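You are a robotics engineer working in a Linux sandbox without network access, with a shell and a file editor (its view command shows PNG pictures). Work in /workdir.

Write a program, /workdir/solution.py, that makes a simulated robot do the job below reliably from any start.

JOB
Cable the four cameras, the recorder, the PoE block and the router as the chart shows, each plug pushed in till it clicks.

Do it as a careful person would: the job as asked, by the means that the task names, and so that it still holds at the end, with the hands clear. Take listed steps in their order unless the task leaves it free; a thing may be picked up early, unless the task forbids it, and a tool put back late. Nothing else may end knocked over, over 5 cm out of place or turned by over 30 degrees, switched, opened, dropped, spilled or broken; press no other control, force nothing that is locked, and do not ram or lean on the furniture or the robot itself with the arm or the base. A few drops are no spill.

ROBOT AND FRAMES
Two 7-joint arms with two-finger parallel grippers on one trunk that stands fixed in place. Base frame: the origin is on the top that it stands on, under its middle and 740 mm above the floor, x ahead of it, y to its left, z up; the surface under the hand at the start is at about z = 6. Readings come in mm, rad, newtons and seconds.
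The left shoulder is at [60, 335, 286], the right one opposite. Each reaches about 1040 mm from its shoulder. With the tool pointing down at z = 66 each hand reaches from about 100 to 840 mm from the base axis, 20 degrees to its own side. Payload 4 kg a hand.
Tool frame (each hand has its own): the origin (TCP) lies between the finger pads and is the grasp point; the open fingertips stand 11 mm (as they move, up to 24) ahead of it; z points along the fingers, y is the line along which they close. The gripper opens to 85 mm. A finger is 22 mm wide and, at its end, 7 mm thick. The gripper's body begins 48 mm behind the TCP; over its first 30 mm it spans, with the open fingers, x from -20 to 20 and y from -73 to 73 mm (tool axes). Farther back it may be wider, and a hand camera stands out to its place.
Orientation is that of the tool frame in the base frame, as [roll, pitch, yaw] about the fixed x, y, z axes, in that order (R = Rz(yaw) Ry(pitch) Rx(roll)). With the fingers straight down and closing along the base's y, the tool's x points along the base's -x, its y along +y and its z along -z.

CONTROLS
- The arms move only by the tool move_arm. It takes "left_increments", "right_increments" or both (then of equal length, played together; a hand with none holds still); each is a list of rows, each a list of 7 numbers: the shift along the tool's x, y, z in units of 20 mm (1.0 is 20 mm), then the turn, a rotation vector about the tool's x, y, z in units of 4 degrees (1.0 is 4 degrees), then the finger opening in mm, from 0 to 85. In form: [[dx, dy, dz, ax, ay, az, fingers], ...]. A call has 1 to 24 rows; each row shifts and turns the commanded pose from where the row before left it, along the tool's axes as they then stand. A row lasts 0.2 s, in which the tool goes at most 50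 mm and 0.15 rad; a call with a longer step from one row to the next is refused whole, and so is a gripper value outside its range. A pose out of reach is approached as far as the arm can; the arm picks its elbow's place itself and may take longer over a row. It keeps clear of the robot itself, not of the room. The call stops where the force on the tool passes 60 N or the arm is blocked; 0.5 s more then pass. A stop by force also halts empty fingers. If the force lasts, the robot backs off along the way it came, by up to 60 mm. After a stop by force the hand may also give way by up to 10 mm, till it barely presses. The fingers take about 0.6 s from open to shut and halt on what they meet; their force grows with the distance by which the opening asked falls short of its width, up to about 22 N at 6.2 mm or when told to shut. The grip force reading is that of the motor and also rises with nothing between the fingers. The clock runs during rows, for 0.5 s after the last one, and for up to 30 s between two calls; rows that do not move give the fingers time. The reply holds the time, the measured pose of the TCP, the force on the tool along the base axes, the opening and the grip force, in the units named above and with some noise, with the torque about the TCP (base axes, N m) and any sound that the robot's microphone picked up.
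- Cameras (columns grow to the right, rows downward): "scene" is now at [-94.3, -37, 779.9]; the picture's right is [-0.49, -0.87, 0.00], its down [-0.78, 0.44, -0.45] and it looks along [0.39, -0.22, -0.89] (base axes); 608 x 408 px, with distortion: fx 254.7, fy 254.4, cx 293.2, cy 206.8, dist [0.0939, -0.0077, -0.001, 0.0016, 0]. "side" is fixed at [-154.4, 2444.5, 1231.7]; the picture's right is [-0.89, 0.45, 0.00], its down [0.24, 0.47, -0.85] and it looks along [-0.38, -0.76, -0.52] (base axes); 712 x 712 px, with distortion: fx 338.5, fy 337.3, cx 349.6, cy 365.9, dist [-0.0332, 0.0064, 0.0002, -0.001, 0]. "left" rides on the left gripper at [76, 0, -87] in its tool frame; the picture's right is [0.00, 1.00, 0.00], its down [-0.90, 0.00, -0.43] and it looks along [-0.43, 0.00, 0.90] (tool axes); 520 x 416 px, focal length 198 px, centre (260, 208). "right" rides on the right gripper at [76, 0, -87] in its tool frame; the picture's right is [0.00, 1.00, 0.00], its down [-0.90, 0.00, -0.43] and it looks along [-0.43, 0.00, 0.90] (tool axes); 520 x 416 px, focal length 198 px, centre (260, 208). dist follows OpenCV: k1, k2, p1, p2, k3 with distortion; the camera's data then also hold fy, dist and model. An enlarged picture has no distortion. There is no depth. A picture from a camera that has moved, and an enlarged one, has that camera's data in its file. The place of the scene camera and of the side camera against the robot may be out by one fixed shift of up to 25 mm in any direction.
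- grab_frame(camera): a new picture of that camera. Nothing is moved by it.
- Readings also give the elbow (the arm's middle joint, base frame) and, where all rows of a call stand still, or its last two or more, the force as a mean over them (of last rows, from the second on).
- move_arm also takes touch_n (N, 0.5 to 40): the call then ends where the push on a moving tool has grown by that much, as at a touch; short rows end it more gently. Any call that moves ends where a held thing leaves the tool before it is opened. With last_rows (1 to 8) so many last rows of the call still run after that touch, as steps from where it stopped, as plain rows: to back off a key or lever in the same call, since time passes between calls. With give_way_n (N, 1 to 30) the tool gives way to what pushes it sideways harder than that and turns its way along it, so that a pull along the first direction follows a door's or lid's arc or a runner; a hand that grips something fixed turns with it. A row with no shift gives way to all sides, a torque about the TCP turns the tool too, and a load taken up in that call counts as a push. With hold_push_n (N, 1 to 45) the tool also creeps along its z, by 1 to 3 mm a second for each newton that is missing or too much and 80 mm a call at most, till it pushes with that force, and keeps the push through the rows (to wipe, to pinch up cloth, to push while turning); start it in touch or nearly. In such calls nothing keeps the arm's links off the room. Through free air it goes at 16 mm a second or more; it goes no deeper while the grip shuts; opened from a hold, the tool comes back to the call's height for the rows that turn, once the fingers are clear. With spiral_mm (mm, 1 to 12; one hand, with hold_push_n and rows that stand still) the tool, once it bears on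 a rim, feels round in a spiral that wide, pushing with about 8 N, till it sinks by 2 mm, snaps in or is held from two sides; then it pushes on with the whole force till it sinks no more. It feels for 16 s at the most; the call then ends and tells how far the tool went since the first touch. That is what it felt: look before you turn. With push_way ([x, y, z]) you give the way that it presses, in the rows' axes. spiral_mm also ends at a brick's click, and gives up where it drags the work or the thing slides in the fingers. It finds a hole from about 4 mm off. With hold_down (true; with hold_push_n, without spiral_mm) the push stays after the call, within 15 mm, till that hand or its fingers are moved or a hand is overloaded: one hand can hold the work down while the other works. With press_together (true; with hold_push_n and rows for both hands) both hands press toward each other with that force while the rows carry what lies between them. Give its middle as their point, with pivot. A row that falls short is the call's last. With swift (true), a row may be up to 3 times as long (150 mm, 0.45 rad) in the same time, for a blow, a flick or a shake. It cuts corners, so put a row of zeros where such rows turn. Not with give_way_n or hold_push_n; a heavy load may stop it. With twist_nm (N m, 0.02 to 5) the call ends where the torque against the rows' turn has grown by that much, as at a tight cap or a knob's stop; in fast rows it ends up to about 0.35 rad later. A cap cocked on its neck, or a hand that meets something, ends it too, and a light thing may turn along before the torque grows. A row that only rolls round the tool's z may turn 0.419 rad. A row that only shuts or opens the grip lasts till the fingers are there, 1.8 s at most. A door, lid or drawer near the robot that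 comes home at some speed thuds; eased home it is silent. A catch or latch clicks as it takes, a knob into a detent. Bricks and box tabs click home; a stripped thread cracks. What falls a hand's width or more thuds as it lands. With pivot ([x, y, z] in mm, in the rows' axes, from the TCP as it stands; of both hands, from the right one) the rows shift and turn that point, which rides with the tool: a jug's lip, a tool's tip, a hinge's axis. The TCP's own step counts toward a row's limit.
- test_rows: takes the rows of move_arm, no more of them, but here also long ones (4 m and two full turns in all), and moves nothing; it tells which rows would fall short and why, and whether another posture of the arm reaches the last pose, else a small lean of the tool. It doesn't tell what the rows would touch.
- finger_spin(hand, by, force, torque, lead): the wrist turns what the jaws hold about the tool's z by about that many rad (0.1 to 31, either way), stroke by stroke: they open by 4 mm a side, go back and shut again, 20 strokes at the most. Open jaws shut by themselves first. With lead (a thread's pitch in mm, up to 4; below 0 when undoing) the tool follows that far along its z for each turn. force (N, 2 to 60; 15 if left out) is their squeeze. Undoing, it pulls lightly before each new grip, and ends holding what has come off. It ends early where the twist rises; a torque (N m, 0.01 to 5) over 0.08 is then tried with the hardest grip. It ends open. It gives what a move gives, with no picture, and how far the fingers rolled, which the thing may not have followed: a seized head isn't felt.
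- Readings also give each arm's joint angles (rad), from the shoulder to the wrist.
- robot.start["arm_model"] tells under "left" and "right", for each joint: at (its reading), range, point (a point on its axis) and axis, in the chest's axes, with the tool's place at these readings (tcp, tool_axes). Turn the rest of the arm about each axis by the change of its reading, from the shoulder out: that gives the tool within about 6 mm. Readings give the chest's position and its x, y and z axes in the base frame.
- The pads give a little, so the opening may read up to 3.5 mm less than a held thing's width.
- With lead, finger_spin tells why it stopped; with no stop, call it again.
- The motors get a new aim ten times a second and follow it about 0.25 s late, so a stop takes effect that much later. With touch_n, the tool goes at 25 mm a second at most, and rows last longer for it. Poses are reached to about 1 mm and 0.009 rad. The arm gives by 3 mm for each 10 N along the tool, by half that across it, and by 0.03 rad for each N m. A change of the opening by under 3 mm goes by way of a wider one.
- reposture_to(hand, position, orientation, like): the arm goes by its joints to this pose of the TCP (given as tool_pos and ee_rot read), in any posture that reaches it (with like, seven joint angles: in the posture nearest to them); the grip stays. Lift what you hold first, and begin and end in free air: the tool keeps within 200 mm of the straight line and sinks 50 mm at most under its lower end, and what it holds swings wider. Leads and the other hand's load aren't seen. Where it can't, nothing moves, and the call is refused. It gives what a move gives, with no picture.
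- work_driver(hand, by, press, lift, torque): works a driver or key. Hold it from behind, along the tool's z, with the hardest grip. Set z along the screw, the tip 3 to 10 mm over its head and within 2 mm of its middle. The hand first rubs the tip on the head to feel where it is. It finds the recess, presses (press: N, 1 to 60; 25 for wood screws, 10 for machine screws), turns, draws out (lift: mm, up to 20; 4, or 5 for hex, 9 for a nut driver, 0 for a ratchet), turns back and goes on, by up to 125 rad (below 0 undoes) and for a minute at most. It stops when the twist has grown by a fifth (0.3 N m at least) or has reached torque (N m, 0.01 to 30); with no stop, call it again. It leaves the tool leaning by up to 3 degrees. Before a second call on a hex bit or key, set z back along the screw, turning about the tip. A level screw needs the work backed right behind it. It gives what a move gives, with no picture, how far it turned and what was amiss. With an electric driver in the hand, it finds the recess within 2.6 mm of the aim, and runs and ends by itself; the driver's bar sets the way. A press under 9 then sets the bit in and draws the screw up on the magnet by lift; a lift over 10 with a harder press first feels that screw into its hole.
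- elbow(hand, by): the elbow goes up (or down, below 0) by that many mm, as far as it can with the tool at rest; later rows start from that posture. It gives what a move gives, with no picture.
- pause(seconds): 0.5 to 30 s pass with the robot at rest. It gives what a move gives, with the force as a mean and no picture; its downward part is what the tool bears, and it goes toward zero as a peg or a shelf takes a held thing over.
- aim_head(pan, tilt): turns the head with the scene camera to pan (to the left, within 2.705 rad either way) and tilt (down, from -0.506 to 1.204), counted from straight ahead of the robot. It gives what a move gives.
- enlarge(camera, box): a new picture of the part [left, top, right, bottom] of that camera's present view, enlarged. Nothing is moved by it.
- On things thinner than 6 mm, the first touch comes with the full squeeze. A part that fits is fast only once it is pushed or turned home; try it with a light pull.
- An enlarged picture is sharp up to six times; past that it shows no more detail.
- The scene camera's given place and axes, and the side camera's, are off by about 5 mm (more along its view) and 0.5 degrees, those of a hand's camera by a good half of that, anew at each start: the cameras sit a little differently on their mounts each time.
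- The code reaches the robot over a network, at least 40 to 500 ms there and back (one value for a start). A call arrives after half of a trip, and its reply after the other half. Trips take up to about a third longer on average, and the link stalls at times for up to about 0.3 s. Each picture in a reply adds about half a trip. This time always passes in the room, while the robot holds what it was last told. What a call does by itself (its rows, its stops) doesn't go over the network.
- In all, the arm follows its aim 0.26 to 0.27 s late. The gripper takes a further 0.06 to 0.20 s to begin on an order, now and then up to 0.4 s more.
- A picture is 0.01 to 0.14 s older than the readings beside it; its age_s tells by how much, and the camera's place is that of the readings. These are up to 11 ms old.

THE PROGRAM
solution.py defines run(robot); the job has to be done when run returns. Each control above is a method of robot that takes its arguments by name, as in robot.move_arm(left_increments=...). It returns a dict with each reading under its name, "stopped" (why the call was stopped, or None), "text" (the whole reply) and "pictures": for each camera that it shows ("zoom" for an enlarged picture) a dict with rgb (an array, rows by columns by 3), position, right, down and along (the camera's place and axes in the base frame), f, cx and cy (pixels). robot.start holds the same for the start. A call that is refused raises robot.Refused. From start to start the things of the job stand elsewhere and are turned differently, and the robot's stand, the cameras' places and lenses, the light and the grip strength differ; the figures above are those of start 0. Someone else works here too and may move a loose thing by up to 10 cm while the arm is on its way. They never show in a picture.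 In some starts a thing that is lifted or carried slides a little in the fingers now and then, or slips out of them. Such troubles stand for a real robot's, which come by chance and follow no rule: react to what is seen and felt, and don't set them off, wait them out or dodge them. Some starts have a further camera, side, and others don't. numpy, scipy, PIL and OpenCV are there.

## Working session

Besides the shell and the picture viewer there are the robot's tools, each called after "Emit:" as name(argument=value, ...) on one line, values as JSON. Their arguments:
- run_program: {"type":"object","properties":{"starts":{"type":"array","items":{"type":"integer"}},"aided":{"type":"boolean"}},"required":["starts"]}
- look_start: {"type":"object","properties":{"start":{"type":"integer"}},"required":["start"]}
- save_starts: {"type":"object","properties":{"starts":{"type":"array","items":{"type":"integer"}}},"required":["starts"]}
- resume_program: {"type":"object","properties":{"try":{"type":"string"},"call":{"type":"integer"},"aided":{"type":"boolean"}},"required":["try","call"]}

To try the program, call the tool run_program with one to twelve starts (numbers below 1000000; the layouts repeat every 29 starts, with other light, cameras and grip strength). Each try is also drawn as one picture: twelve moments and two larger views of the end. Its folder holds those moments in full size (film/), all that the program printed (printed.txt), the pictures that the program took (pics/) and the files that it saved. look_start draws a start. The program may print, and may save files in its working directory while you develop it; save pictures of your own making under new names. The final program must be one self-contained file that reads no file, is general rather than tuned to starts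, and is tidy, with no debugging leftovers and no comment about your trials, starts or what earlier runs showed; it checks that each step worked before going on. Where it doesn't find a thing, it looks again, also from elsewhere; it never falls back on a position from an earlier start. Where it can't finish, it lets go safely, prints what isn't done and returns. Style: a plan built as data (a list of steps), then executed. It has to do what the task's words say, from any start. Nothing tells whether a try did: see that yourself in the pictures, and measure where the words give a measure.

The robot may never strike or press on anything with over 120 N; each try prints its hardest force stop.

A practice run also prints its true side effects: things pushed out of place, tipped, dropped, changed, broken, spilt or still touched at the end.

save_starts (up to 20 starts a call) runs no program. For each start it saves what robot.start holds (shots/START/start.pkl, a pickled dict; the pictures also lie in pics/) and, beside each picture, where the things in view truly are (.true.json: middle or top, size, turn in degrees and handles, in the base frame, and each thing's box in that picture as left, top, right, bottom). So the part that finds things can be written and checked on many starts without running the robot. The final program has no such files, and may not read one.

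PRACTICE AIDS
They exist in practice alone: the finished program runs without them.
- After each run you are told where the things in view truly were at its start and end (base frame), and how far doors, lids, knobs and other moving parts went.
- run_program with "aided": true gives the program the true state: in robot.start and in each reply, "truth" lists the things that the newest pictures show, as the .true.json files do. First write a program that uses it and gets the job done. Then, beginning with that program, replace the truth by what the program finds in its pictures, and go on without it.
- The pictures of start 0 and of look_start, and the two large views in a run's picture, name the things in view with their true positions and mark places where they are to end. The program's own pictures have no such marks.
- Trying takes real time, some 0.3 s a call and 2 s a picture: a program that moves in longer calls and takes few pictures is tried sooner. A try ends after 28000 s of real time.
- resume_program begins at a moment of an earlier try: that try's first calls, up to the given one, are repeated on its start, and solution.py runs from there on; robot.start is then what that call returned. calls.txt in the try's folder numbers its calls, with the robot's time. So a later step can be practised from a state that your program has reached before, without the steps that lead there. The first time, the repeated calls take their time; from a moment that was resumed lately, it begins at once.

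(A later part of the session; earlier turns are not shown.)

View /workdir/v/a.png

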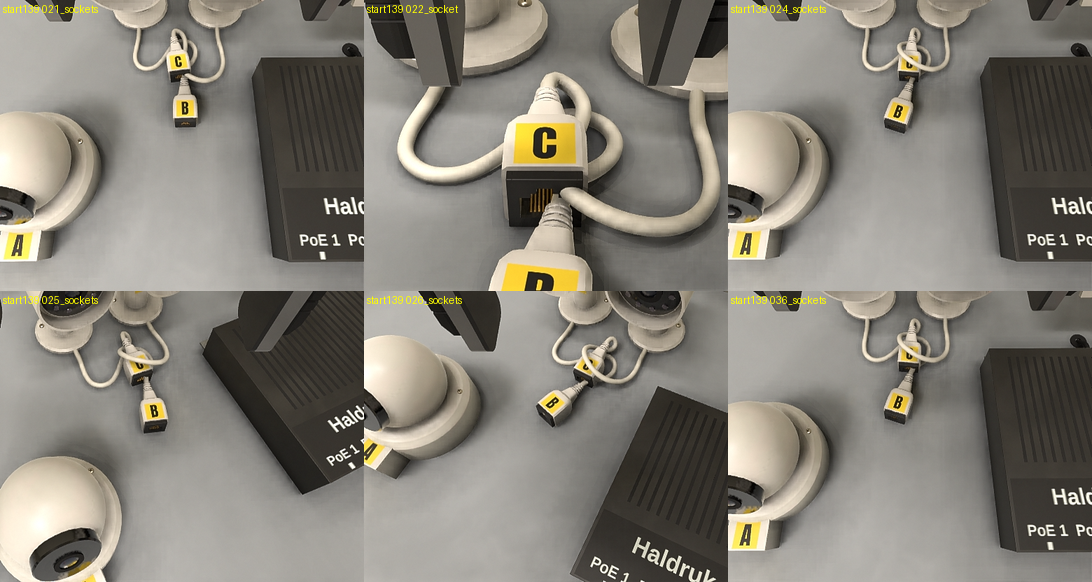

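```bash
cd /workdir && cat dev/build.sh dev/lint.py; cat src/a_base.py src/y_dev.py src/b_pattern.py src/c_things.py
```

```text
#!/bin/bash
# usage: build.sh [main parts...]
cd /workdir; cat src/a_base.py src/b_pattern.py src/c_things.py src/c_plugs.py src/c_sockets.py src/d_arm.py "$@" > solution.py; python3 -m py_compile solution.py
import ast,builtins,sys
src=open('/workdir/solution.py').read(); t=ast.parse(src)
names=set(dir(builtins))
for n in ast.walk(t):
    if isinstance(n,(ast.FunctionDef,ast.ClassDef)): names.add(n.name)
    if isinstance(n,ast.arg): names.add(n.arg)
    if isinstance(n,ast.Name) and isinstance(n.ctx,ast.Store): names.add(n.id)
    if isinstance(n,(ast.Import,ast.ImportFrom)): names|={(a.asname or a.name).split('.')[0] for a in n.names}
    if isinstance(n,ast.ExceptHandler) and n.name: names.add(n.name)
used={n.id for n in ast.walk(t) if isinstance(n,ast.Name) and isinstance(n.ctx,ast.Load)}
print('undefined',used-names)
attrs={n.attr for n in ast.walk(t) if isinstance(n,ast.Attribute)}
defs={n.name for n in ast.walk(t) if isinstance(n,(ast.FunctionDef,ast.ClassDef))}
print('unused defs',{d for d in defs if d not in used|attrs and not d.startswith('__')}-{'run'})
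stored={n.attr for n in ast.walk(t) if isinstance(n,ast.Attribute) and isinstance(n.ctx,ast.Store)}
print('unknown self/arm attrs',{n.attr for n in ast.walk(t) if isinstance(n,ast.Attribute) and isinstance(n.value,ast.Name) and n.value.id in('self','arm','holder','job','scene','view','plug','port','socket')}-defs-stored)
top={x.id for n in t.body if isinstance(n,ast.Assign) for tt in n.targets for x in ast.walk(tt) if isinstance(x,ast.Name)}
print('unused globals',top-used)
"""Cables four cameras, a recorder, a PoE block and a router with six patch leads.

The hand cameras find everything. Lengths are in mm and, unless said otherwise, angles in degrees.
A thing's own frame has x along the way a plug goes in, y to the left and z up.
"""
import itertools
import pickle  #dev
import re
import time  #dev
from collections import namedtuple
from contextlib import suppress

import cv2
import numpy as np
from scipy import ndimage
from scipy.optimize import least_squares
from scipy.spatial.distance import cdist
from scipy.spatial.transform import Rotation

X, Y, Z = np.eye(3)
DOWN = np.diag([-1.0, 1.0, -1.0])
LOG = []  #dev
def note(*a):  #dev
    with open('log.txt', 'a') as f:  #dev
        print('%6.1f' % (LOG[0].reply['time'] if LOG else 0), *[np.round(x, 2).tolist() if isinstance(x, (np.ndarray, float, np.floating)) else x for x in a], file=f)  #dev

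def keep(view, name, **more):  #dev
    keep.n = getattr(keep, 'n', 0) + 1  #dev
    note('#%d' % keep.n, name)  #dev
    row = LOG[0].row  #dev
    pickle.dump(dict(view.kept, row=row and (row.p, row.R), truth=LOG[0].reply.get('truth'), time=LOG[0].reply['time'], **more), open('%03d_%s.pkl' % (keep.n, name.replace(' ', '')), 'wb'))  #dev


class Trouble(Exception):
    """A step didn't work; the plan may try it again."""


# ---------------------------------------------------------------- geometry

def turn(axis, degrees):
    return Rotation.from_rotvec(np.radians(degrees) * np.asarray(axis, float)).as_matrix()


def angle_of(R):
    return np.degrees(np.arccos(np.clip((np.trace(R) - 1) / 2, -1, 1)))


def wrapped(degrees):
    return (degrees + 180) % 360 - 180


class Pose:
    def __init__(self, p=(0, 0, 0), R=np.eye(3)):
        self.p, self.R = np.array(p, float), R
    def __repr__(self):  #dev
        return '<%.1f %.1f %.1f | %.1f %.1f %.1f>' % (*self.p, *self.angles)  #dev

    @staticmethod
    def at(p, heading=0.0, dip=0.0, roll=0.0):
        return Pose(p, Rotation.from_euler('ZYX', [heading, dip, roll], degrees=True).as_matrix())

    @property
    def angles(self):
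        """Heading, dip (nose down) and roll."""
        R = self.R
        return np.degrees([np.arctan2(R[1, 0], R[0, 0]), -np.arcsin(np.clip(R[2, 0], -1, 1)),
                           np.arctan2(R[2, 1], R[2, 2])])

    @property
    def heading(self):
        return self.angles[0]

    def __mul__(self, other):
        return Pose(self.p + self.R @ other.p, self.R @ other.R)

    def __call__(self, points):
        return self.p + np.asarray(points, float) @ self.R.T

    def inverse(self):
        return Pose(-self.R.T @ self.p, self.R.T)

    def moved(self, x=0.0, y=0.0, z=0.0):
        """Shifted along the base's axes."""
        return Pose(self.p + [x, y, z], self.R)

    def ahead(self, x=0.0, y=0.0, z=0.0):
        """Shifted along its own axes."""
        return Pose(self([x, y, z]), self.R)

    def at_height(self, z):
        return self.moved(z=z - self.p[2])

    def level(self):
        return Pose.at(self.p, self.heading)

    def between(self, goal, part):
        swing = Rotation.from_matrix(self.R.T @ goal.R).as_rotvec()
        return Pose(self.p + (goal.p - self.p) * part, self.R @ Rotation.from_rotvec(swing * part).as_matrix())

    def nearest_towards(self, goal, pose):
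        """The pose on the line to the goal that is nearest to the given one."""
        way = goal.p - self.p
        return self.between(goal, (pose.p - self.p) @ way / max(way @ way, 1e-6))

    def towards(self, goal, mm, degrees):
        """Even steps to the goal, none longer than mm or degrees."""
        swing = Rotation.from_matrix(self.R.T @ goal.R).as_rotvec()
        n = int(np.ceil(max(np.linalg.norm(goal.p - self.p) / mm, np.degrees(np.linalg.norm(swing)) / degrees, 1e-6)))
        parts = np.arange(1, n + 1) / n
        turns = Rotation.from_rotvec(np.outer(parts, swing)).as_matrix()
        return [Pose(self.p + (goal.p - self.p) * u, self.R @ r) for u, r in zip(parts, turns)]


def hand_at(p, heading=0.0, lean=0.0):
    """The fingers point down, or by lean along the heading; the camera trails behind them."""
    return Pose(p, turn(Z, heading) @ turn(Y, -lean) @ DOWN)


SWIVELS = np.radians(np.arange(-64, 65, 4))   # of the elbow from its top, about the line from shoulder to wrist


def turned_then_bent(turns, bends):
    """Rotations about z and then about the new y, for arrays of angles (rad)."""
    a, b, c, d = np.cos(turns), np.sin(turns), np.cos(bends), np.sin(bends)
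    return np.stack([a * c, -b, a * d, b * c, a, b * d, -d, 0 * a, c], -1).reshape(*a.shape, 3, 3)


class Chain:
    """An arm's kinematics, from the robot's own model of it."""

    def __init__(self, model, chest):
        self.at = np.array(model['at'])
        self.low, self.high = np.array(model['range']).T
        self.axes = np.array(model['axis'], float)
        self.axes /= np.linalg.norm(self.axes, axis=1)[:, None]
        self.points = np.vstack([model['point'], model['tcp']]) + chest
        self.tool = Rotation.from_matrix(np.array(model['tool_axes']).T).as_matrix()
        points, axes, upright = self.forward(np.zeros(7))
        self.signs, self.upright = np.sign(axes.sum(1)), upright.R
        self.shoulder = np.append(points[0, :2], points[1, 2])
        self.lengths = np.diff(points[1::2, 2])
        self.cranks = np.diff(points[0:5:2, 1])   # how far upper arm and forearm are set off sideways

    def forward(self, q):
        """The joints' points and axes, and the tool's pose."""
        R, t, points, axes = np.eye(3), np.zeros(3), [], []
        turns = Rotation.from_rotvec(self.axes * (q - self.at)[:, None]).as_matrix()
        for axis, point, r in zip(self.axes, self.points, turns):
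            points.append(R @ point + t)
            axes.append(R @ axis)
            t, R = t + R @ (point - r @ point), R @ r
        points.append(R @ self.points[7] + t)
        return np.array(points), np.array(axes), Pose(points[7], R @ self.tool)

    def postures(self, poses):
        """Joint angles by pose, branch of shoulder and wrist, and swivel; and the elbow's place by pose and swivel."""
        upper, fore, hand = self.lengths
        turns = np.array([[[pose.R] * len(SWIVELS)] * 2 for pose in poses])
        wrists = aims = np.array([[[pose.p]] for pose in poses]) - hand * turns[..., 2] - self.shoulder
        for _ in range(2):
            span = np.linalg.norm(aims, axis=-1, keepdims=True)
            way = aims / span
            up = (Z - way * way[..., 2:]) / np.linalg.norm(way[..., :2], axis=-1, keepdims=True)
            out = np.cos(SWIVELS)[:, None] * up + np.sin(SWIVELS)[:, None] * np.cross(way, up)
            along = np.clip((span ** 2 + upper ** 2 - fore ** 2) / (2 * span * upper), -1, 1)
            elbows = upper * (way * along + out * np.sqrt(1 - along ** 2))
            q, frames = [], [np.eye(3)]
            for link in (elbows, aims - elbows, turns[..., 2]):
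                x, y, z = np.moveaxis((link[..., None] * frames[-1]).sum(-2), -1, 0)
                q += [np.arctan2(y, x), np.arctan2(np.hypot(x, y), z)]
                frames.append(frames[-1] @ turned_then_bent(*q[-2:]))
            aims = wrists - self.cranks[0] * frames[1][..., 1] * [[[1]], [[-1]]] - self.cranks[1] * frames[2][..., 1]
        roll = frames[-1].swapaxes(-1, -2) @ turns @ self.upright.T
        q = np.stack([*q, np.arctan2(roll[..., 1, 0], roll[..., 0, 0])], -1).repeat(2, axis=1)
        flips = np.array([[[a, 0, a, 0, b, 0, b]] for a in (0, 1) for b in (0, 1)])
        q = (q + np.pi * flips) * np.array([[[1, a, 1, 1, 1, b, 1]] for a in (1, -1) for b in (1, -1)])
        return np.radians(wrapped(np.degrees(q) * self.signs)), self.shoulder + elbows[:, 0]

    def follow(self, q, goal):
        """The posture that the arm comes to by itself when its tool goes to the goal."""
        points, axes, tool = self.forward(q)
        for step in (*tool.towards(goal, 20, 4), goal):
            J = np.vstack([np.cross(axes, points[7] - points[:7]).T / 1000, axes.T])
            miss = np.append((step.p - tool.p) / 1000, Rotation.from_matrix(step.R @ tool.R.T).as_rotvec())
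            q = q + J.T @ np.linalg.solve(J @ J.T + 1e-5 * np.eye(6), miss)
            points, axes, tool = self.forward(q)
        return q


# ---------------------------------------------------------------- pictures

CAMERA = Pose([76, 0, -87], np.array([[0, 1, 0], [-0.9028, 0, -0.43], [-0.43, 0, 0.9028]]).T)


def fingertips(opening):
    """How far the fingertips stand ahead of the tool's origin."""
    return 24.5 - 13.5 * (opening / 85) ** 2


class View:
    """A hand camera's picture, placed in the base frame."""

    def __init__(self, picture, opening, correction=Pose(), shift=np.zeros(3)):
        axes = np.array([picture['right'], picture['down'], picture['along']], float).T
        self.given = Pose(picture['position'], Rotation.from_matrix(axes).as_matrix())
        self.camera = self.given.moved(*shift) * correction
        self.tool = self.given.moved(*shift) * CAMERA.inverse()
        self.picture, self.rgb, self.opening, self.blurred = picture, picture['rgb'], opening, {}
        self.kept = dict(pic=picture, opening=opening, corr=(correction.p, correction.R), shift=shift)  #dev
        self.f, self.centre = picture['f'], np.array([picture['cx'], picture['cy']]) - 0.5

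    def project(self, points):
        seen = (points - self.camera.p) @ self.camera.R
        return seen[..., :2] / np.maximum(seen[..., 2:], 1.0) * self.f + self.centre

    def cast(self, point, z):
        """Where a point seems to lie on the level z."""
        ray = point - self.camera.p
        return self.camera.p + ray * (z - self.camera.p[2]) / ray[2]

    def sample(self, image, points):
        uv = self.project(points).astype(np.float32)
        return cv2.remap(image, uv[..., 0], uv[..., 1], cv2.INTER_LINEAR, borderMode=cv2.BORDER_REPLICATE)

    def shows(self, points):
        """Which points lie in the picture and aren't behind the fingers."""
        uv = self.project(points)
        shown = (uv > 0).all(-1) & (uv < np.array(self.rgb.shape[1::-1]) - 1).all(-1)
        eye = self.tool.inverse()(self.camera.p)
        ray = self.tool.inverse()(points) - eye
        for side in (11.0, -11.0):
            part = (side - eye[0]) / np.minimum(ray[..., 0], -1e-6)
            behind_tip = fingertips(self.opening) + 1 - (eye[2] + part * ray[..., 2])
            beside = np.abs(eye[1] + part * ray[..., 1]) - self.opening / 2
            shown &= (part > 1) | (behind_tip < 0) | (beside > 10 + behind_tip) | ((beside < -1) & (behind_tip < 55))
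        return shown

    def logs(self, blur=0.0):
        """Logarithms of red, green and blue: their differences don't depend on the light."""
        blur = round(blur, 1)
        if blur not in self.blurred:
            image = self.rgb.astype(np.float32)
            self.blurred[blur] = np.log((cv2.GaussianBlur(image, (0, 0), blur) if blur else image) + 10)
        return self.blurred[blur]


class Plan:
    """A picture of a level as seen from above: rows run along x, columns along y."""

    def __init__(self, low, high, z, grain):
        self.low, self.grain = np.array(low, float), grain
        x, y = np.meshgrid(np.arange(low[0], high[0], grain), np.arange(low[1], high[1], grain), indexing='ij')
        self.points = np.stack([x, y, np.full_like(x, z)], -1)

    def value(self, image, points):
        cells = (np.asarray(points)[..., :2] - self.low) / self.grain
        return ndimage.map_coordinates(image.astype(np.float32), np.moveaxis(cells, -1, 0), order=1)

    def of(self, view):
        return view.sample(view.logs(), self.points), view.shows(self.points)

class Cell:
    def __init__(self, robot):
        self.robot, self.reply, self.row = robot, robot.start, None
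        LOG[:]=[self]
        self.left, self.right = Arm(self,'left'), Arm(self,'right')
        self.left.other, self.right.other = self.right, self.left
    def call(self, control, **a):
        reply = getattr(self.robot, control)(**a)
        if control!='enlarge': self.reply = reply
        return reply


def grid(x, y):
    """Level points, 1 mm apart, over the two ranges."""
    return np.stack(np.meshgrid(np.arange(*x), np.arange(*y), [0]), -1).reshape(-1, 3)


BRIGHT = np.array([1.0, 1.0, 1.0]) / 3
YELLOW = np.array([0.5, 0.5, -1.0])
BLUE = np.array([-1.0, 0.0, 1.0])


class Pattern:
    """The edges of a thing, each with the change of colour that one expects when crossing it inwards."""

    def __init__(self):
        self.points, self.inward, self.facing, self.cues = (np.zeros((0, 3)) for _ in range(4))

    def edge(self, start, end, inward, facing, cue, spacing):
        n = max(2, round(np.linalg.norm(np.subtract(end, start)) / spacing))
        points = start + np.outer((np.arange(n) + 0.5) / n, np.subtract(end, start))
        self.points = np.vstack([self.points, points])
        self.inward = np.vstack([self.inward, np.tile(inward, (n, 1))])
        self.facing = np.vstack([self.facing, np.tile(facing, (n, 1))])
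        self.cues = np.vstack([self.cues, np.tile(cue, (n, 1))])
        return self

    def panel(self, x, y, z, cue, spacing, sides='+-lr'):
        """A rectangle on top (z is a number) or in front (x is a number); the other two are ranges.

        Its sides are l and r along y, and + and - along the other range.
        """
        on_top = np.ndim(z) == 0
        way, facing, span = (X, Z, x) if on_top else (Z, -X, z)
        level = Z * z if on_top else X * x
        for side, value, inward in (('-', span[0], way), ('+', span[1], -way)):
            if side in sides:
                self.edge(level + way * value + Y * y[0], level + way * value + Y * y[1], inward, facing, cue, spacing)
        for side, value, inward in (('r', y[0], Y), ('l', y[1], -Y)):
            if side in sides:
                self.edge(level + Y * value + way * span[0], level + Y * value + way * span[1], inward, facing, cue, spacing)
        return self

    def scores(self, views, pose, changes, gap):
        """How well the views agree, from -1 to 1, with the pose changed by each (x, y, z, roll, dip, heading)."""
        middle = self.points.mean(0)
        turns = pose.R @ Rotation.from_rotvec(np.radians(changes[:, 3:])).as_matrix()
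        middles = pose(middle + changes[:, :3])[:, None]
        total = np.zeros(len(changes))
        for view in views:
            sight = pose.inverse()(view.camera.p) - self.points
            seen = (sight * self.facing).sum(1) > 0.1 * np.linalg.norm(sight, axis=1)
            if not seen.any():
                continue
            pixel = np.linalg.norm(sight, axis=1).mean() / view.f
            image = view.logs(max(0.6, 0.5 * gap / pixel))
            inner, outer = (middles + (self.points - middle + side * gap * self.inward)[seen] @ turns.transpose(0, 2, 1)
                            for side in (1, -1))
            step = ((view.sample(image, inner) - view.sample(image, outer)) * self.cues[seen]).sum(-1)
            total += (step / (np.abs(step) + 0.2) * view.shows(inner)).mean(1)
        return total / len(views)

    def changed(self, pose, change):
        middle = self.points.mean(0)
        swing = Rotation.from_rotvec(np.radians(change[3:])).as_matrix()
        return pose * Pose(middle + change[:3] - swing @ middle, swing)

    def fit(self, views, pose, ranges, gaps, samples=320):
        """The best pose within the ranges around the given one, and its score; each gap is a finer search."""
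        random = np.random.default_rng(0)
        ranges = np.array(ranges, float)
        size = self.points.var(0)
        per_mm = np.append(np.ones(3), np.degrees(1 / np.sqrt(size.sum() - size + 1)))
        changes = random.uniform(-ranges, ranges, (samples * 5, 6))
        for gap in gaps:
            for spread in (0.8, 0.5, 0.3, 0.15):
                best = changes[np.argsort(-self.scores(views, pose, changes, gap))[:samples // 16]]
                noise = random.normal(0, np.minimum(ranges / 2, gap * per_mm) * spread, (samples, 6))
                noise[::16] = 0
                changes = np.clip(np.repeat(best, 16, 0) + noise, -ranges, ranges)
        scores = self.scores(views, pose, changes, gaps[-1])
        best = changes[np.argsort(-scores)[:12]]
        alike = (np.abs(best - best[0]) < gaps[-1] * per_mm).all(1)
        return self.changed(pose, best[alike].mean(0)), scores.max()

    def edges_seen(self, view, pose, reach):
        """For the points whose edge shows within reach: their indices, pixels, and the edge's normal in mm a pixel."""
        steps = np.linspace(-reach, reach, 25)
        lines = pose(self.points[:, None] + steps[:, None] * self.inward[:, None])
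        colours = np.exp(view.sample(view.logs(0.7), lines))
        slopes = np.gradient((colours / colours.mean(1, keepdims=True) * self.cues[:, None]).sum(-1), axis=1)
        weights = np.maximum(slopes - 0.6 * slopes.max(1, keepdims=True), 0) + 1e-9
        offsets = weights @ steps / weights.sum(1)
        sight = pose.inverse()(view.camera.p) - self.points
        good = np.flatnonzero((np.maximum(slopes, 0).sum(1) > 0.12) & (slopes.sum(1) > 0.06) & view.shows(lines[:, 12])
                              & (weights @ steps ** 2 / weights.sum(1) - offsets ** 2 < (reach / 3) ** 2)
                              & ((sight * self.facing).sum(1) > 0.1 * np.linalg.norm(sight, axis=1)))
        points = (self.points + offsets[:, None] * self.inward)[good]
        pixels = view.project(pose(points))
        along = view.project(pose(points + np.cross(self.inward, self.facing)[good])) - pixels
        normals = along[:, ::-1] * [1, -1] / np.linalg.norm(along, axis=1, keepdims=True)
        return good, pixels, normals * np.linalg.norm(sight[good], axis=1, keepdims=True) / view.f

    def refine(self, views, pose, expected, doubts, reaches=(0.9, 0.5)):
        """Lays the edges on those in the views, weighed against an expected pose with its six doubts.

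        Gives the pose, and the share of the edges that agree with it.
        """
        middle = self.points.mean(0)

        def misses(change):
            moved = self.changed(pose, change)
            off = expected.inverse() * moved
            turned = np.degrees(Rotation.from_matrix(off.R).as_rotvec())
            edges = [((view.project(moved(self.points[good])) - pixels) * normals).sum(1) / 0.2
                     for view, (good, pixels, normals) in zip(views, seen)]
            edges = np.concatenate(edges)
            return np.concatenate([np.append(off(middle) - middle, turned) / doubts, edges / (1 + edges ** 2) ** 0.25])

        for reach in reaches:
            seen = [self.edges_seen(view, pose, reach) for view in views]
            result = least_squares(misses, np.zeros(6))
            pose = self.changed(pose, result.x)
        return pose, (np.abs(result.fun[6:]) < 1).sum() / (len(self.points) * len(views))


# ---------------------------------------------------------------- the things on the bench
# The row of devices has its origin on the bench, under the recorder's port PoE 1.

RECORDER_TOP = 41.2
RECORDER_MARKS = np.array([[3.5, y, RECORDER_TOP] for y in (0, -32, -64, -96, -160)])

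ROW = (Pattern()
       .panel((0, 152), (-184, 24), RECORDER_TOP, -BRIGHT, 12)
       .panel((0, 92), (-317, -209), 34.0, BRIGHT, 10)
       .panel((0, 80), (-453, -341), 34.0, BLUE - BRIGHT, 10))

MARKS = Pattern()
for mark in RECORDER_MARKS:
    MARKS.panel((mark[0] - 2.1, mark[0] + 2.1), (mark[1] - 1.6, mark[1] + 1.6), RECORDER_TOP, BRIGHT, 1.0)

PORTS = {'camera A': (0, 204, 14.2), 'recorder PoE 1': (0, 0, 16.2), 'recorder PoE 2': (0, -32, 16.2),
         'recorder PoE 3': (0, -64, 16.2), 'recorder LAN': (0, -160, 16.2), 'router 1': (0, -232, 16.2),
         'router 2': (0, -264, 16.2), 'PoE block uplink': (0, -366, 16.2), 'PoE block 1': (0, -404, 16.2),
         'camera D': (0, -530, 14.2)}
OPENING = Pattern().panel(0, (-6.3, 6.3), (-4.1, 7.0), -BRIGHT, 1.0)

# What stands about the row and has to be kept clear of: a box's lowest and highest corner, and a radius around it.
FAR = 2000
OBSTACLES = np.array([
    (-FAR, -FAR, -FAR, FAR, -640, FAR, 0),    # side wall
    (340, -FAR, -FAR, FAR, FAR, FAR, 0),      # back wall
    (-FAR, -FAR, -FAR, FAR, FAR, 0, 0),       # bench
    (195, -520, 0, FAR, 0, 360, 0),           # chart
    (183, 26, 74, FAR, 157, 124, 8),          # bullet cameras: bodies and feet
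    (200, 18, 0, FAR, 165, 74, 0),
    (65, 204, 0, 65, 204, 15, 43),            # dome camera A: foot, ball and port
    (65, 204, 0, 65, 204, 59, 34),
    (0, 192, 0, 30, 216, 27, 0),
    (65, -530, 0, 65, -530, 15, 43),          # dome camera D
    (65, -530, 0, 65, -530, 59, 34),
    (0, -542, 0, 30, -518, 27, 0),
    (0, -455, 0, 152, 24, 42, 0),             # recorder, router and PoE block
    (20, 385, 0, FAR, FAR, 330, 0),           # the neighbouring job's chart
], float)


def room_at(points):
    """How far points in the row's frame are from the nearest obstacle."""
    points = np.asarray(points)[..., None, :]
    outside = np.maximum(np.maximum(OBSTACLES[:, :3] - points, points - OBSTACLES[:, 3:6]), 0)
    return (np.linalg.norm(outside, axis=-1) - OBSTACLES[:, 6]).min(-1)


def find_row(views):
    """The row's pose, roughly, from wide views."""
    places = np.array([(x, y, 0, 0, 0, 0) for x in range(250, 560, 6) for y in range(-250, 360, 6)], float)
    best = places[ROW.scores(views, Pose(), places, 8.0).argmax()]
    return ROW.fit(views, Pose(best[:3]), (10, 10, 0, 0, 0, 5), (5.0, 2.5))[0]


def find_marks(view, row, slack):
    """The white marks over the recorder's ports that the view shows, and their pixels."""
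    steps = np.arange(-slack, slack + 0.1, 1.1)
    changes = np.array([(x, y, z, 0, 0, 0) for x in steps for y in steps for z in 0.7 * steps[::3]])
    best = changes[np.argsort(-MARKS.scores([view], row, changes, 1.2))[:3]]
    pose, score = max((MARKS.fit([view], MARKS.changed(row, change), (2, 2, 2, 0, 0, 1.5), (1.0, 0.8), 96) for change in best),
                      key=lambda entry: entry[1])
    marks, pixels = [], []
    for mark in RECORDER_MARKS:
        centre = pose(mark)
        for _ in range(2):
            plan = Plan(centre[:2] - 3.2, centre[:2] + 3.25, centre[2], 0.1)
            light = view.sample(view.rgb, plan.points).mean(-1)
            dark, bright = np.percentile(light, [25, 90])
            weight = np.clip((light - dark) / (bright - dark + 1), 0.3, 0.7) - 0.3 + 1e-9
            centre = np.tensordot(weight, plan.points, 2) / weight.sum()
        if score > 0.6 and bright > 2 * dark and np.linalg.norm(centre - pose(mark)) < 1.2 and view.shows(plan.points).all():
            marks.append(mark)
            pixels.append(view.project(centre))
    note('marks', pose, score, len(marks))  #dev
    return np.reshape(marks, (-1, 3)), np.reshape(pixels, (-1, 2))


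def calibrate(views, row):
    """How the camera really sits on its mount, and the row's pose, from views of the recorder's marks."""
    def unpack(v):
        return Pose(v[:3], Rotation.from_rotvec(np.radians(v[3:6])).as_matrix()), Pose.at(v[6:9], v[9])

    def misses(v):
        correction, pose = unpack(v)
        rows = [v[:3] / (3, 3, 5), v[3:6] / 0.3, v[8:9] / 0.2]
        for view, (marks, pixels) in zip(views, sightings):
            view.camera = view.tool * CAMERA * correction
            rows.append((view.project(pose(marks)) - pixels).ravel() / 0.2)
        return np.concatenate(rows)

    values = [0] * 6 + [*row.p, row.heading]
    for slack in (22, 3.3):
        sightings = [find_marks(view, unpack(values)[1], slack) for view in views]
        values = least_squares(misses, values, loss='soft_l1').x
        miss = np.percentile(np.abs(misses(values)), 90) * 0.2
        note('calibration', values, miss)  #dev
    if miss > 1.2 or sum(len(marks) >= 3 for marks, _ in sightings) < len(views) - 1:
        raise Trouble("the recorder's marks weren't seen well")
    return unpack(values)
```

```bash
cd /workdir && cat src/d_arm.py src/e_scene.py; awk '$0 ~ /^ *(1[3-9][0-9]|2[0-2][0-9])[ :.]/' runs/045_start139/calls.txt | cut -c1-60 | sed -n '1,200p' | awk 'NR%6==0'
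```

```text
# ---------------------------------------------------------------- the arms

FRAME, FOCAL = np.array([520, 416]), 198.2
HAND_BALLS = np.array([[76, 0, -87, 25], [-30, 0, -120, 25], [45, 0, -165, 25], [0, 0, -125, 40],
                       [0, 38, -55, 22], [0, -38, -55, 22], [0, 20, -20, 15], [0, -20, -20, 15],
                       [0, 10, 10, 11], [0, -10, 10, 11]], float)
LINK_MARGINS = np.interp(np.arange(17), (5, 10), (28, 0))   # the elbow's place is less sure than the wrist's
JOINT_MARGINS = np.array([0.225, 0.2, 0.225, 0.1, 0.225, 0.15, 0.225])   # nearer to its ends, a joint pushes the elbow aside
MAST_BALLS = np.array([[-z / 9, 0, z, 45] for z in range(0, 800, 60)], float)


def link_balls(*joints):
    """Balls (x, y, z, radius) along the links from joint to joint."""
    joints = np.broadcast_arrays(*joints)
    points = np.concatenate([np.linspace(a, b, 7, axis=-2)[..., 1:, :] for a, b in zip(joints, joints[1:])], -2)
    return np.concatenate([points, np.full_like(points[..., :1], 46)], -1)


def hand_balls(tool):
    return np.column_stack([tool(HAND_BALLS[:, :3]), HAND_BALLS[:, 3]])


def gap_between(balls, others):
    """The least gap from each set of balls to the others."""
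    gaps = (cdist(balls[..., :3].reshape(-1, 3), others[:, :3]) - others[:, 3]).min(1)
    return (gaps.reshape(balls.shape[:-1]) - balls[..., 3]).min(-1)


def shoulder_freedom(q):
    """Where this is small, the elbow is hard to foresee."""
    return np.hypot(np.sin(q[..., 1]), np.cos(q[..., 2]))


def stations_of(route):
    return [route[0], *(step for start, goal in zip(route, route[1:]) for step in start.towards(goal, 40, 7))]


STEERING, NO_WAY = 1.5, 1e4   # the costs of swinging the elbow aside, and of what cannot be done


def tolls(rooms, least):
    """The cost of postures with those kinds of room."""
    return (10 * np.exp(-np.maximum(rooms, -10) / 6) + NO_WAY * (rooms < least)).sum(0)


class Course:
    """For each posture that an arm can have at each station of its way, what the rest of the way costs."""

    def __init__(self, arm, stations, other, joints=None):
        postures, elbows = arm.chain.postures(stations)
        self.stations, self.postures = stations, postures.reshape(len(stations), -1, 7)
        rooms = arm.rooms(postures, elbows, stations, other).reshape(-1, *self.postures.shape[:2])
        least = 5 if joints is None else np.minimum(-10, rooms[:, :1, self.nearest(0, joints), None] - 3)
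        own_costs = tolls(rooms, least) + np.tile(0.2 * SWIVELS ** 2 + 30 * (SWIVELS / SWIVELS[-1]) ** 16, 4)
        own_costs += 5 * ndimage.gaussian_filter1d((own_costs >= NO_WAY) * 1.0, 1.5)   # the elbow may stray a little
        apart = np.abs(np.subtract.outer(*[np.arange(rooms.shape[2])] * 2))
        steering = STEERING * (apart > 0) + 0.05 * apart
        self.leeway, self.costs, self.aims = rooms[0], np.zeros_like(own_costs), np.zeros(own_costs.shape, int)
        next_postures, next_costs = self.postures[-1], 6 * own_costs[-1]   # the arm stays a while at the end
        for i in reversed(range(len(stations))):
            jumps, barred = cdist(self.postures[i], next_postures), own_costs[i] >= NO_WAY
            breaks = (np.abs(np.diff(self.postures[i], axis=0)).max(1) > 1) | barred[1:] | barred[:-1]
            parts = np.cumsum(np.append(0, breaks | (stations[i].p[2] < 80)))
            options = next_costs[jumps.argmin(1)] + NO_WAY * (jumps.min(1) > 1.2) + steering + NO_WAY * (parts[:, None] != parts)
            self.aims[i], self.costs[i] = options.argmin(1), own_costs[i] + options.min(1)
            next_postures, next_costs = self.postures[i], self.costs[i]

    def nearest(self, index, q):
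        return np.linalg.norm(self.postures[index] - q, axis=1).argmin()

    def cost(self, q):
        return self.costs[0, self.nearest(0, q)]

    def beginnings(self):
        """The best posture to begin in, for each branch."""
        best = self.costs[0].reshape(4, -1).argmin(1) + np.arange(4) * len(SWIVELS)
        return self.postures[0, best[self.costs[0, best] < NO_WAY]]

    def steering(self, q):
        """The postures by which the elbow is to be swung aside before the arm sets out."""
        now = self.nearest(0, q)
        aim = self.aims[0, now]
        return self.postures[0, np.linspace(now, aim, 1 + (abs(aim - now) + 4) // 5).round().astype(int)[1:]]

    def free_run(self, chain, q, last):
        """The station up to which the elbow can be left to itself."""
        doubt = -10
        for index in range(1, last + 1):
            q = chain.follow(q, self.stations[index])
            now = self.nearest(index, q)
            doubt += 4 if shoulder_freedom(q) > 0.45 else 20
            strays = np.abs(self.postures[index, now] - q).max() > 0.3
            if strays or self.costs[index, now] >= NO_WAY or self.leeway[index, now] < doubt:
                return max(1, index - 1)
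            if self.aims[index, now] != now:
                return index
        return last


class Arm:
    def __init__(self, cell, name):
        self.cell, self.name = cell, name
        self.chain = Chain(cell.reply['arm_model'][name], np.array(cell.reply['chest position']))
        self.side = np.sign(self.chain.shoulder[1])
        self.opening = float(np.clip(self.reading('opening'), 0, 85))
        self.correction, self.shift = Pose(), np.zeros(3)
        self.other, self.parked = None, False
        self.rest = (350, 480, 380) if self.side > 0 else (370, -330, 380)
        self.row = None        # the row's pose by this arm's readings
        self.load = None       # the pose of what it holds, in the tool's frame
        self.aim = self.pose   # the commanded pose; the hand lands a little off it, anew with each move

    def reading(self, what):
        return np.array(self.cell.reply[f'{self.name}_{what}'], float)

    @property
    def pose(self):
        return Pose(self.reading('tool_pos'), Rotation.from_euler('xyz', self.reading('ee_rot')).as_matrix())

    @property
    def joints(self):
        return self.reading('joint angles')

    def body(self, q=None):
        points, _, tool = self.chain.forward(self.joints if q is None else q)
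        return np.vstack([link_balls(*points[1:6:2], tool(-165 * Z)), hand_balls(tool)])

    # ------------------------------------------------------------ planning

    def pedestal(self):
        return np.array([[*self.chain.shoulder[:2], z, 48] for z in range(40, 300, 60)])

    def rooms(self, q, elbows, tools, other):
        """The room (mm) of postures: of links and hand to the surroundings and to the robot, and in the joints."""
        wrists, flanges = (np.array([[tool(-back * Z)] for tool in tools]) for back in (self.chain.lengths[2], 165))
        links = link_balls(self.chain.shoulder, elbows, wrists, flanges)[:, None, :, 1:]
        hands = np.array([[[hand_balls(tool)]] for tool in tools])
        fixed, row = np.vstack([MAST_BALLS, self.other.pedestal(), other]), self.cell.row
        gaps = [FAR if row is None else (room_at(row.inverse()(balls[..., :3])) - balls[..., 3] - margin).min(-1)
                for balls, margin in ((links, LINK_MARGINS), (hands, 0))]
        ends = ((np.minimum(q - self.chain.low, self.chain.high - q) - JOINT_MARGINS) * [200, 200, 200, 400, 200, 200, 200]).min(-1)
        return np.array(np.broadcast_arrays(
            gaps[0], 40 + 10 * gaps[1],
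            np.minimum(gap_between(links, fixed), gap_between(hands, fixed)) - 10,
            np.minimum(gap_between(links[..., -7:, :], self.pedestal()), gap_between(hands, self.pedestal())) - 10,
            np.maximum(ends, ends / 4), np.minimum(8 + 50 * shoulder_freedom(q), 12 + 80 * np.abs(q[..., 5]))))

    def rooms_in(self, postures):
        """The same for a run of postures, leaving out the joints."""
        points, _, tools = zip(*map(self.chain.forward, postures))
        return self.rooms(np.array(postures)[:, None, None], np.array(points)[:, 3:4], tools, self.other.body())[:4, :, 0, 0]

    def course(self, route):
        """The course from where the arm is."""
        return Course(self, stations_of([self.aim, *route]), self.other.body(), self.joints)

    def can(self, route):
        """Whether the arm has room for the route, once the other one is out of the way."""
        at_rest = self.other.chain.postures([hand_at(self.other.rest)])[0][0, 0, len(SWIVELS) // 2]
        return len(Course(self, stations_of(route), self.other.body(None if self.other.parked else at_rest)).beginnings()) > 0

    def can_now(self, route):
        """Whether it has room for the route from where it is, without a change of posture."""
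        return Course(self, stations_of([self.aim, *route]), self.other.body()).cost(self.joints) < NO_WAY

    def swing(self, goal):
        """The postures on the way to the goal by the joints, and the tool's poses in them."""
        postures = np.linspace(self.joints, goal, 3 + int(np.abs(goal - self.joints).max() * 6))[1:]
        return postures, [self.chain.forward(q)[2] for q in postures]

    def swing_cost(self, goal):
        postures, tools = self.swing(goal)
        low = any(tool.p[2] < 110 for tool in tools)
        return tolls(self.rooms_in(postures), 0).sum() + NO_WAY * low + 3 + 1.5 * np.abs(goal - self.joints).max()

    # ------------------------------------------------------------ moving

    def move(self, *route, mm=40, rest=0, opening=None, **options):
        """Goes along the route in straight lines, mm to a row, and rests for some rows; tells if it got there."""
        self.opening, self.parked = self.opening if opening is None else float(opening), False
        poses, rows, stopped = [self.aim], [], None
        for start, goal in zip((self.aim, *route), route):
            for step in start.towards(goal, mm, min(7.0, max(2.0, mm / 4))):
                change = poses[-1].inverse() * step
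                shift = np.round(change.p / 20, 2)   # the robot takes rows to two decimals
                swing = np.round(np.degrees(Rotation.from_matrix(change.R).as_rotvec()) / 4, 2)
                rows.append([*shift.tolist(), *swing.tolist(), self.opening])
                poses.append(poses[-1] * Pose(shift * 20, Rotation.from_rotvec(np.radians(swing * 4)).as_matrix()))
        rows += [[0.0] * 6 + [self.opening]] * rest
        for first in range(0, len(rows), 24):
            stopped = self.cell.call('move_arm', **{f'{self.name}_increments': rows[first:first + 24]}, **options)['stopped']
            if stopped:
                note('   stopped', self.name, re.sub(r'.*hand.: |the |tool |\(.*?\)', '', stopped)[:150], self.pose, self.reading('contact_force'))  #dev
                break
        self.aim = poses[-1]
        if stopped:
            row = re.search(r'row (\d+)', stopped)
            row = first + int(row[1]) if row else len(poses)
            touched = 'asked' in stopped and row < len(poses)
            self.aim = poses[row - 1].nearest_towards(poses[row], self.pose) if touched else self.pose
        if route:
            off = self.aim.inverse() * self.pose
            self.aim = self.aim.between(self.pose, 0.2 if np.linalg.norm(off.p) < 2.5 and angle_of(off.R) < 1.5 else 1)
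        if stopped and 'left the tool' in stopped:
            self.load = None
            raise Trouble(f'the {self.name} hand lost what it held')
        if not stopped and np.linalg.norm(self.pose.p - poses[-1].p) >= 12: note('   SHORT', self.name, poses[-1], self.pose, self.joints)  #dev
        return not stopped and np.linalg.norm(self.pose.p - poses[-1].p) < 12

    def nudge(self, *route, force, mm=20, opening=None):
        """Goes slowly along the route till it meets that force; tells whether it got to the end."""
        return self.move(*route, mm=mm, opening=opening, touch_n=force)

    def grip(self, opening, rows=4):
        self.move(opening=opening, rest=rows)
        return float(self.reading('opening'))

    def drift(self, stations, **options):
        """Goes by the stations with the elbow left to itself, if that stays well away from everything."""
        postures = list(itertools.accumulate(stations, self.chain.follow, initial=self.joints))
        rooms = self.rooms_in(postures)
        note('   DRIFT', self.name, rooms.min(1))  #dev
        if (rooms.min(1) < np.minimum((30, -10, -10, -10), rooms[:, 0] - 3)).any():
            raise Trouble(f'the {self.name} arm has no room for its way')
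        return self.move(*stations, **options)

    def steer(self, route, then=(), **options):
        """Goes along the route, swinging the elbow aside where it lacks room for that or for what comes then."""
        stations, beyond = stations_of([self.aim, *route])[1:], stations_of([route[-1], *then])[1:]
        while True:
            course = Course(self, [self.aim, *stations, *beyond], self.other.body(), self.joints)
            if course.cost(self.joints) >= NO_WAY:
                if not beyond:
                    return self.drift(stations, **options)
                note('   NO WAY BEYOND', self.name)  #dev
                beyond = []
                continue
            for q in course.steering(self.joints):
                self.reposture(course.stations[0], q)
                note('   steered', self.name, q, self.joints - q)  #dev
            if not stations:
                return True
            count = course.free_run(self.chain, self.joints, len(stations))
            if not self.move(*stations[:count], **options):
                return False
            if course.leeway[count, course.nearest(count, self.joints)] < 15: note('   LEEWAY', course.leeway[count, course.nearest(count, self.joints)], self.joints)  #dev
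            stations = stations[count:]

    def travel(self, *route, then=(), opening=None):
        """Goes through free air along the route, in a posture that also suits the poses that come then."""
        for _ in range(2):
            course = self.course([*route, *then])
            cost = course.cost(self.joints)
            note('   travel', self.name, route[-1], 'cost', cost)  #dev
            if cost > min(course.costs[0].min() + 15, 100):
                route = self.change_posture(route, then, min(cost, NO_WAY))
            if not self.steer(route, then, mm=41, rest=1, opening=opening):
                raise Trouble(f'the {self.name} hand did not get where it was sent')
            if self.course(then).cost(self.joints) < NO_WAY:
                return
            route = route[-1:]

    def change_posture(self, route, then, cost):
        """Takes a posture that costs less, over the route's start or high up, if there is one; gives the route that is left."""
        first = next((i for i, pose in enumerate(route) if np.linalg.norm((pose.p - self.aim.p)[:2]) > 3), len(route) - 1)
        aloft, risen = (470, 200 * self.side, 420), self.aim.at_height(max(self.aim.p[2], 140))
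        starts = [route[first].at_height(max(route[first].p[2], z)) for z in (140, 280)] + [Pose(aloft, route[first].R)]
        courses = [Course(self, stations_of([start, *route[first:], *then]), self.other.body()) for start in starts]
        choices = [(course.cost(q), q) for course in courses for q in course.beginnings()]
        for stop in (None, aloft, (480, 330 * self.side, 560), (520, 60 * self.side, 330)):
            if not any(rest + (40 if stop else 8) < cost for rest, _ in choices):
                break
            with suppress(Trouble):
                self.steer(self.way_to(stop) if stop else [risen], mm=41)
            total, q = min(((rest + self.swing_cost(q), q) for rest, q in choices), key=lambda choice: choice[0])
            if total < min(cost, NO_WAY if stop else min(rest for rest, _ in choices) + 40):
                note('   reposture', self.name, q, stop, total)  #dev
                self.swing_to(q)
                return route[first:]
        return route

    def reposture(self, pose, q):
        self.cell.call('reposture_to', hand=self.name, position=pose.p.tolist(), like=q.tolist(),
                       orientation=Rotation.from_matrix(pose.R).as_euler('xyz').tolist())
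        self.aim, self.parked = self.pose, False

    def swing_to(self, q, splits=3):
        """Goes to the posture by the joints, in parts where the robot refuses the whole."""
        tools, half = self.swing(q)[1], (self.joints + q) / 2
        path = np.array([tool.p for tool in tools])
        chord = np.linspace(self.pose.p, path[-1], len(path) + 1)[1:]
        if not splits:
            return self.reposture(tools[-1], q)
        if np.linalg.norm(path - chord, axis=1).max() < 170 and path[:, 2].min() > chord[:, 2].min() - 40:
            with suppress(Trouble):
                return self.reposture(tools[-1], q)
        self.swing_to(half, splits - 1)
        self.swing_to(q, splits - 1)

    def way_to(self, point):
        """The easiest route up and to the point, with the fingers down."""
        risen, heading = self.aim.at_height(max(self.aim.p[2], 150)), wrapped(self.aim.heading + 180)
        routes = [[risen, hand_at(point, heading)] for heading in (0, -45, 45, -90, 90, heading)]
        return min(routes, key=lambda route: self.course(route).cost(self.joints))

    def park(self):
        """Goes up and out to its own side."""
        if not self.parked:
            self.travel(*self.way_to(self.rest))
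            self.parked = True

    # ------------------------------------------------------------ looking

    def view(self, picture):
        return View(picture, float(self.reading('opening')), self.correction, self.shift)

    def look(self, target, width):
        """An enlarged picture that spans about width (mm) at the target."""
        seen = (self.pose * CAMERA * self.correction).inverse()(target)
        half = np.clip(width / np.linalg.norm(seen) * FOCAL / FRAME[0], 1 / 6, 1) * FRAME / 2
        middle = np.clip(seen[:2] / max(seen[2], 1.0) * FOCAL + FRAME / 2, half, FRAME - half)
        box = np.round(np.concatenate([middle - half, middle + half])).astype(int).tolist()
        return self.view(self.cell.call('enlarge', camera=self.name, box=box)['pictures']['zoom'])

    def learn_camera(self):
        """Looks at the recorder from several sides to learn how the camera sits, and where the row is."""
        row = self.cell.row
        middle = row(RECORDER_MARKS[[0, -1]].mean(0))
        poses = [hand_at(middle + offset, heading, lean) for offset, heading, lean in (
            ((40, 80, 110), 0, 0), ((20, 0, 75), -45, 0), ((10, 0, 95), 0, 14), ((20, 0, 75), 45, 0), ((40, -80, 110), 0, 0))]
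        self.travel(self.pose.at_height(max(self.pose.p[2], 220)), poses[0].at_height(220), then=poses, opening=85)
        views, offsets = [], []
        for pose in poses:
            self.travel(pose)
            views.append(self.look(middle, 215))
            keep(views[-1], f'{self.name}_cal')  #dev
            offsets.append((self.pose * CAMERA).p - views[-1].given.p)
        self.shift = np.mean(offsets, 0)
        self.correction, self.row = calibrate([View(view.picture, 85, shift=self.shift) for view in views], row)
        self.cell.row = self.row


# ---------------------------------------------------------------- what lies on the bench

PLAIN = 0.4   # a lower score may not be a plug at all


class Scene:
    """The leads that one view from above shows within a rectangle."""

    def __init__(self, view, row, low, high, grain):
        self.view, self.row, self.plan, self.unions = view, row, Plan(low, high, 5.0, grain), {}
        spots = row.inverse()(self.plan.points)
        self.open = (room_at(spots + 20 * Z) > 2) & (spots[..., 1] > -622) & (spots[..., 1] < 345) & view.shows(self.plan.points)
        self.masks = {name: mask & self.open for name, mask in lead_masks(view, self.plan).items()}
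        self.plain = (spots[..., 0] < -3) | (spots[..., 1] < -200)   # elsewhere lie white cables, dark sockets and labels
        for colour in ('white', 'black'):
            self.masks[colour] &= self.plain
        shaded = self.room(but='black', edges=False) < 8   # the deep shadow beside a lead looks like the black one
        cores = self.without_specks(self.masks['black'] & ~shaded)
        self.masks['black'] = ndimage.binary_dilation(cores, iterations=round(12 / grain), mask=self.masks['black'])

    def taken(self, colours):
        """Where one of those leads lies."""
        colours, size = frozenset(colours), max(2, round(2 / self.plan.grain))
        if colours not in self.unions:
            self.unions[colours] = ndimage.binary_opening(np.any([self.masks[colour] for colour in colours], 0), np.ones((size, size)))
        return self.unions[colours]

    def without_specks(self, mask):
        patches, _ = ndimage.label(mask, np.ones((3, 3)))
        return mask & (np.bincount(patches.ravel())[patches] * self.plan.grain ** 2 > 150)

    def lead(self, colour):
        return self.without_specks(self.taken([colour]))

    def room(self, but, edges=True):
        """How far each spot is from the other leads, and from the edges of the open bench."""
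        return ndimage.distance_transform_edt(~self.taken(set(COLOURS) - {but}) & (self.open | (not edges))) * self.plan.grain

    def covered(self, pose, x, y, but=None):
        """How many square mm of a rectangle about the pose lie on leads."""
        return self.plan.value(self.taken(set(COLOURS) - {but}), pose(grid(x, y))).sum()

    def is_crossed(self, plug, colour, start):
        """Whether another lead passes a plug from that x on; its clear nose may itself look like a lead, so that is left out."""
        return self.covered(plug, (start, 33), (-13, 14), but=colour) - self.covered(plug, (0, 25), (-8, 9), but=colour) > 15

    def plugs(self, colour):
        """(score, pose) for each plug of that colour that isn't in a port, the plainest first."""
        found = find_plugs(self.view, self.plan, self.masks[colour], colour)
        return [(score, plug) for score, plug in found if not self.in_port(plug)]

    def in_port(self, plug):
        for port in PORTS.values():
            boot = plug.inverse()(self.view.cast(self.row(port - (TIP - SEATED - BOOT) * X), 5)) - BOOT * X
            if -12 < boot[0] < 16 and abs(boot[1]) < 8 and abs(wrapped(plug.heading - self.row.heading)) < 20:
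                return True
        bench = np.median(self.view.sample(self.view.logs(), self.plan.points[::10, ::10]), (0, 1))
        label = plug.at_height(SOCKET_AXIS + LABEL[2])(grid((15, 27), (-6, 7)))
        return yellow(self.view.sample(self.view.logs(), label[None]) - bench).mean() > 0.25

    def is_empty(self, port, colour):
        """Whether the port is in view, and no plug of that colour stands out of it."""
        spots = self.view.cast(port.ahead(-21, 0, 3).p, 5) + grid((-7, 8), (-3, 4))
        return self.plan.value(self.open, spots).min() > 0.5 and self.plan.value(self.masks[colour], spots).mean() < 0.1

    def offset(self, colour, plug):
        """How far to the plug's left the bulk of its lead lies."""
        points = self.plan.points[self.lead(colour)]
        return plug.inverse()(points)[:, 1].sum() / max(1, len(points))

    def cable_ends(self, colour):
        """Poses at the ends of what shows of a lead, facing outwards."""
        points, ends = self.plan.points[self.lead(colour) & self.plain][::5], []
        outwards = [point - points[np.linalg.norm(points - point, axis=1) < 45].mean(0) for point in points]
        for point, out in sorted(zip(points, outwards), key=lambda entry: -np.linalg.norm(entry[1])):
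            if np.linalg.norm(out) > 14 and all(np.linalg.norm(point - end.p) > 35 for end in ends):
                ends.append(Pose.at(point, np.degrees(np.arctan2(out[1], out[0]))))
        return ends

    def cable_places(self, colour):
        """Poses all over what shows of a lead, each with x along its cable."""
        points = self.plan.points[self.lead(colour) & self.plain]
        for point in points[::60]:
            near = points[np.linalg.norm(points - point, axis=1) < 14]
            way = np.linalg.svd(near - near.mean(0), full_matrices=False)[2][0]
            yield Pose.at(near.mean(0), np.degrees(np.arctan2(way[1], way[0])))

    def lying_on(self, colour):
        """For each other lead, how many square mm of it lie in the breaks of this one."""
        size = round(12 / self.plan.grain)
        own, bridged = self.lead(colour).astype(np.uint8), np.zeros_like(self.open)
        for heading in range(0, 180, 15):
            reach = np.round(size * turn(Z, heading)[:2, 0]).astype(int)
            line = cv2.line(np.zeros((2 * size + 1,) * 2, np.uint8), (size - reach).tolist(), (size + reach).tolist(), 1)
            bridged |= cv2.morphologyEx(own, cv2.MORPH_CLOSE, line) > 0
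        return {other: (bridged & self.lead(other)).sum() * self.plan.grain ** 2 for other in COLOURS if other != colour}

    def trace(self, colour, plug):
        """Poses along the cable behind a plug, 5 mm apart and facing the plug."""
        middle = ndimage.gaussian_filter(self.masks[colour].astype(np.float32), 2 / self.plan.grain)
        poses = [plug.level().ahead(-22)]
        while len(poses) < 24:
            ways = [poses[-1] * Pose.at((0, 0, 0), bend) for bend in (0, -4, 4, -8, 8, -13, 13, -19, 19)]
            scores = [self.plan.value(middle, way(np.outer([-4, -7, -10, -14, -18], X))).mean() for way in ways]
            if max(scores) < 0.2:
                break
            poses.append(ways[np.argmax(scores)].ahead(-5))
        return poses[1:]
135 275.9 s move_arm
141 283.4 s move_arm
147 290.2 s enlarge
153 297.7 s move_arm
159 305.3 s move_arm
165 311.9 s enlarge
171 319.4 s enlarge
177 329.8 s move_arm
183 344.4 s move_arm
189 351.7 s enlarge
195 359.7 s reposture_to
201 366.5 s reposture_to
207 373.8 s move_arm
213 383.0 s enlarge
219 398.5 s move_arm
225 409.0 s move_arm
```

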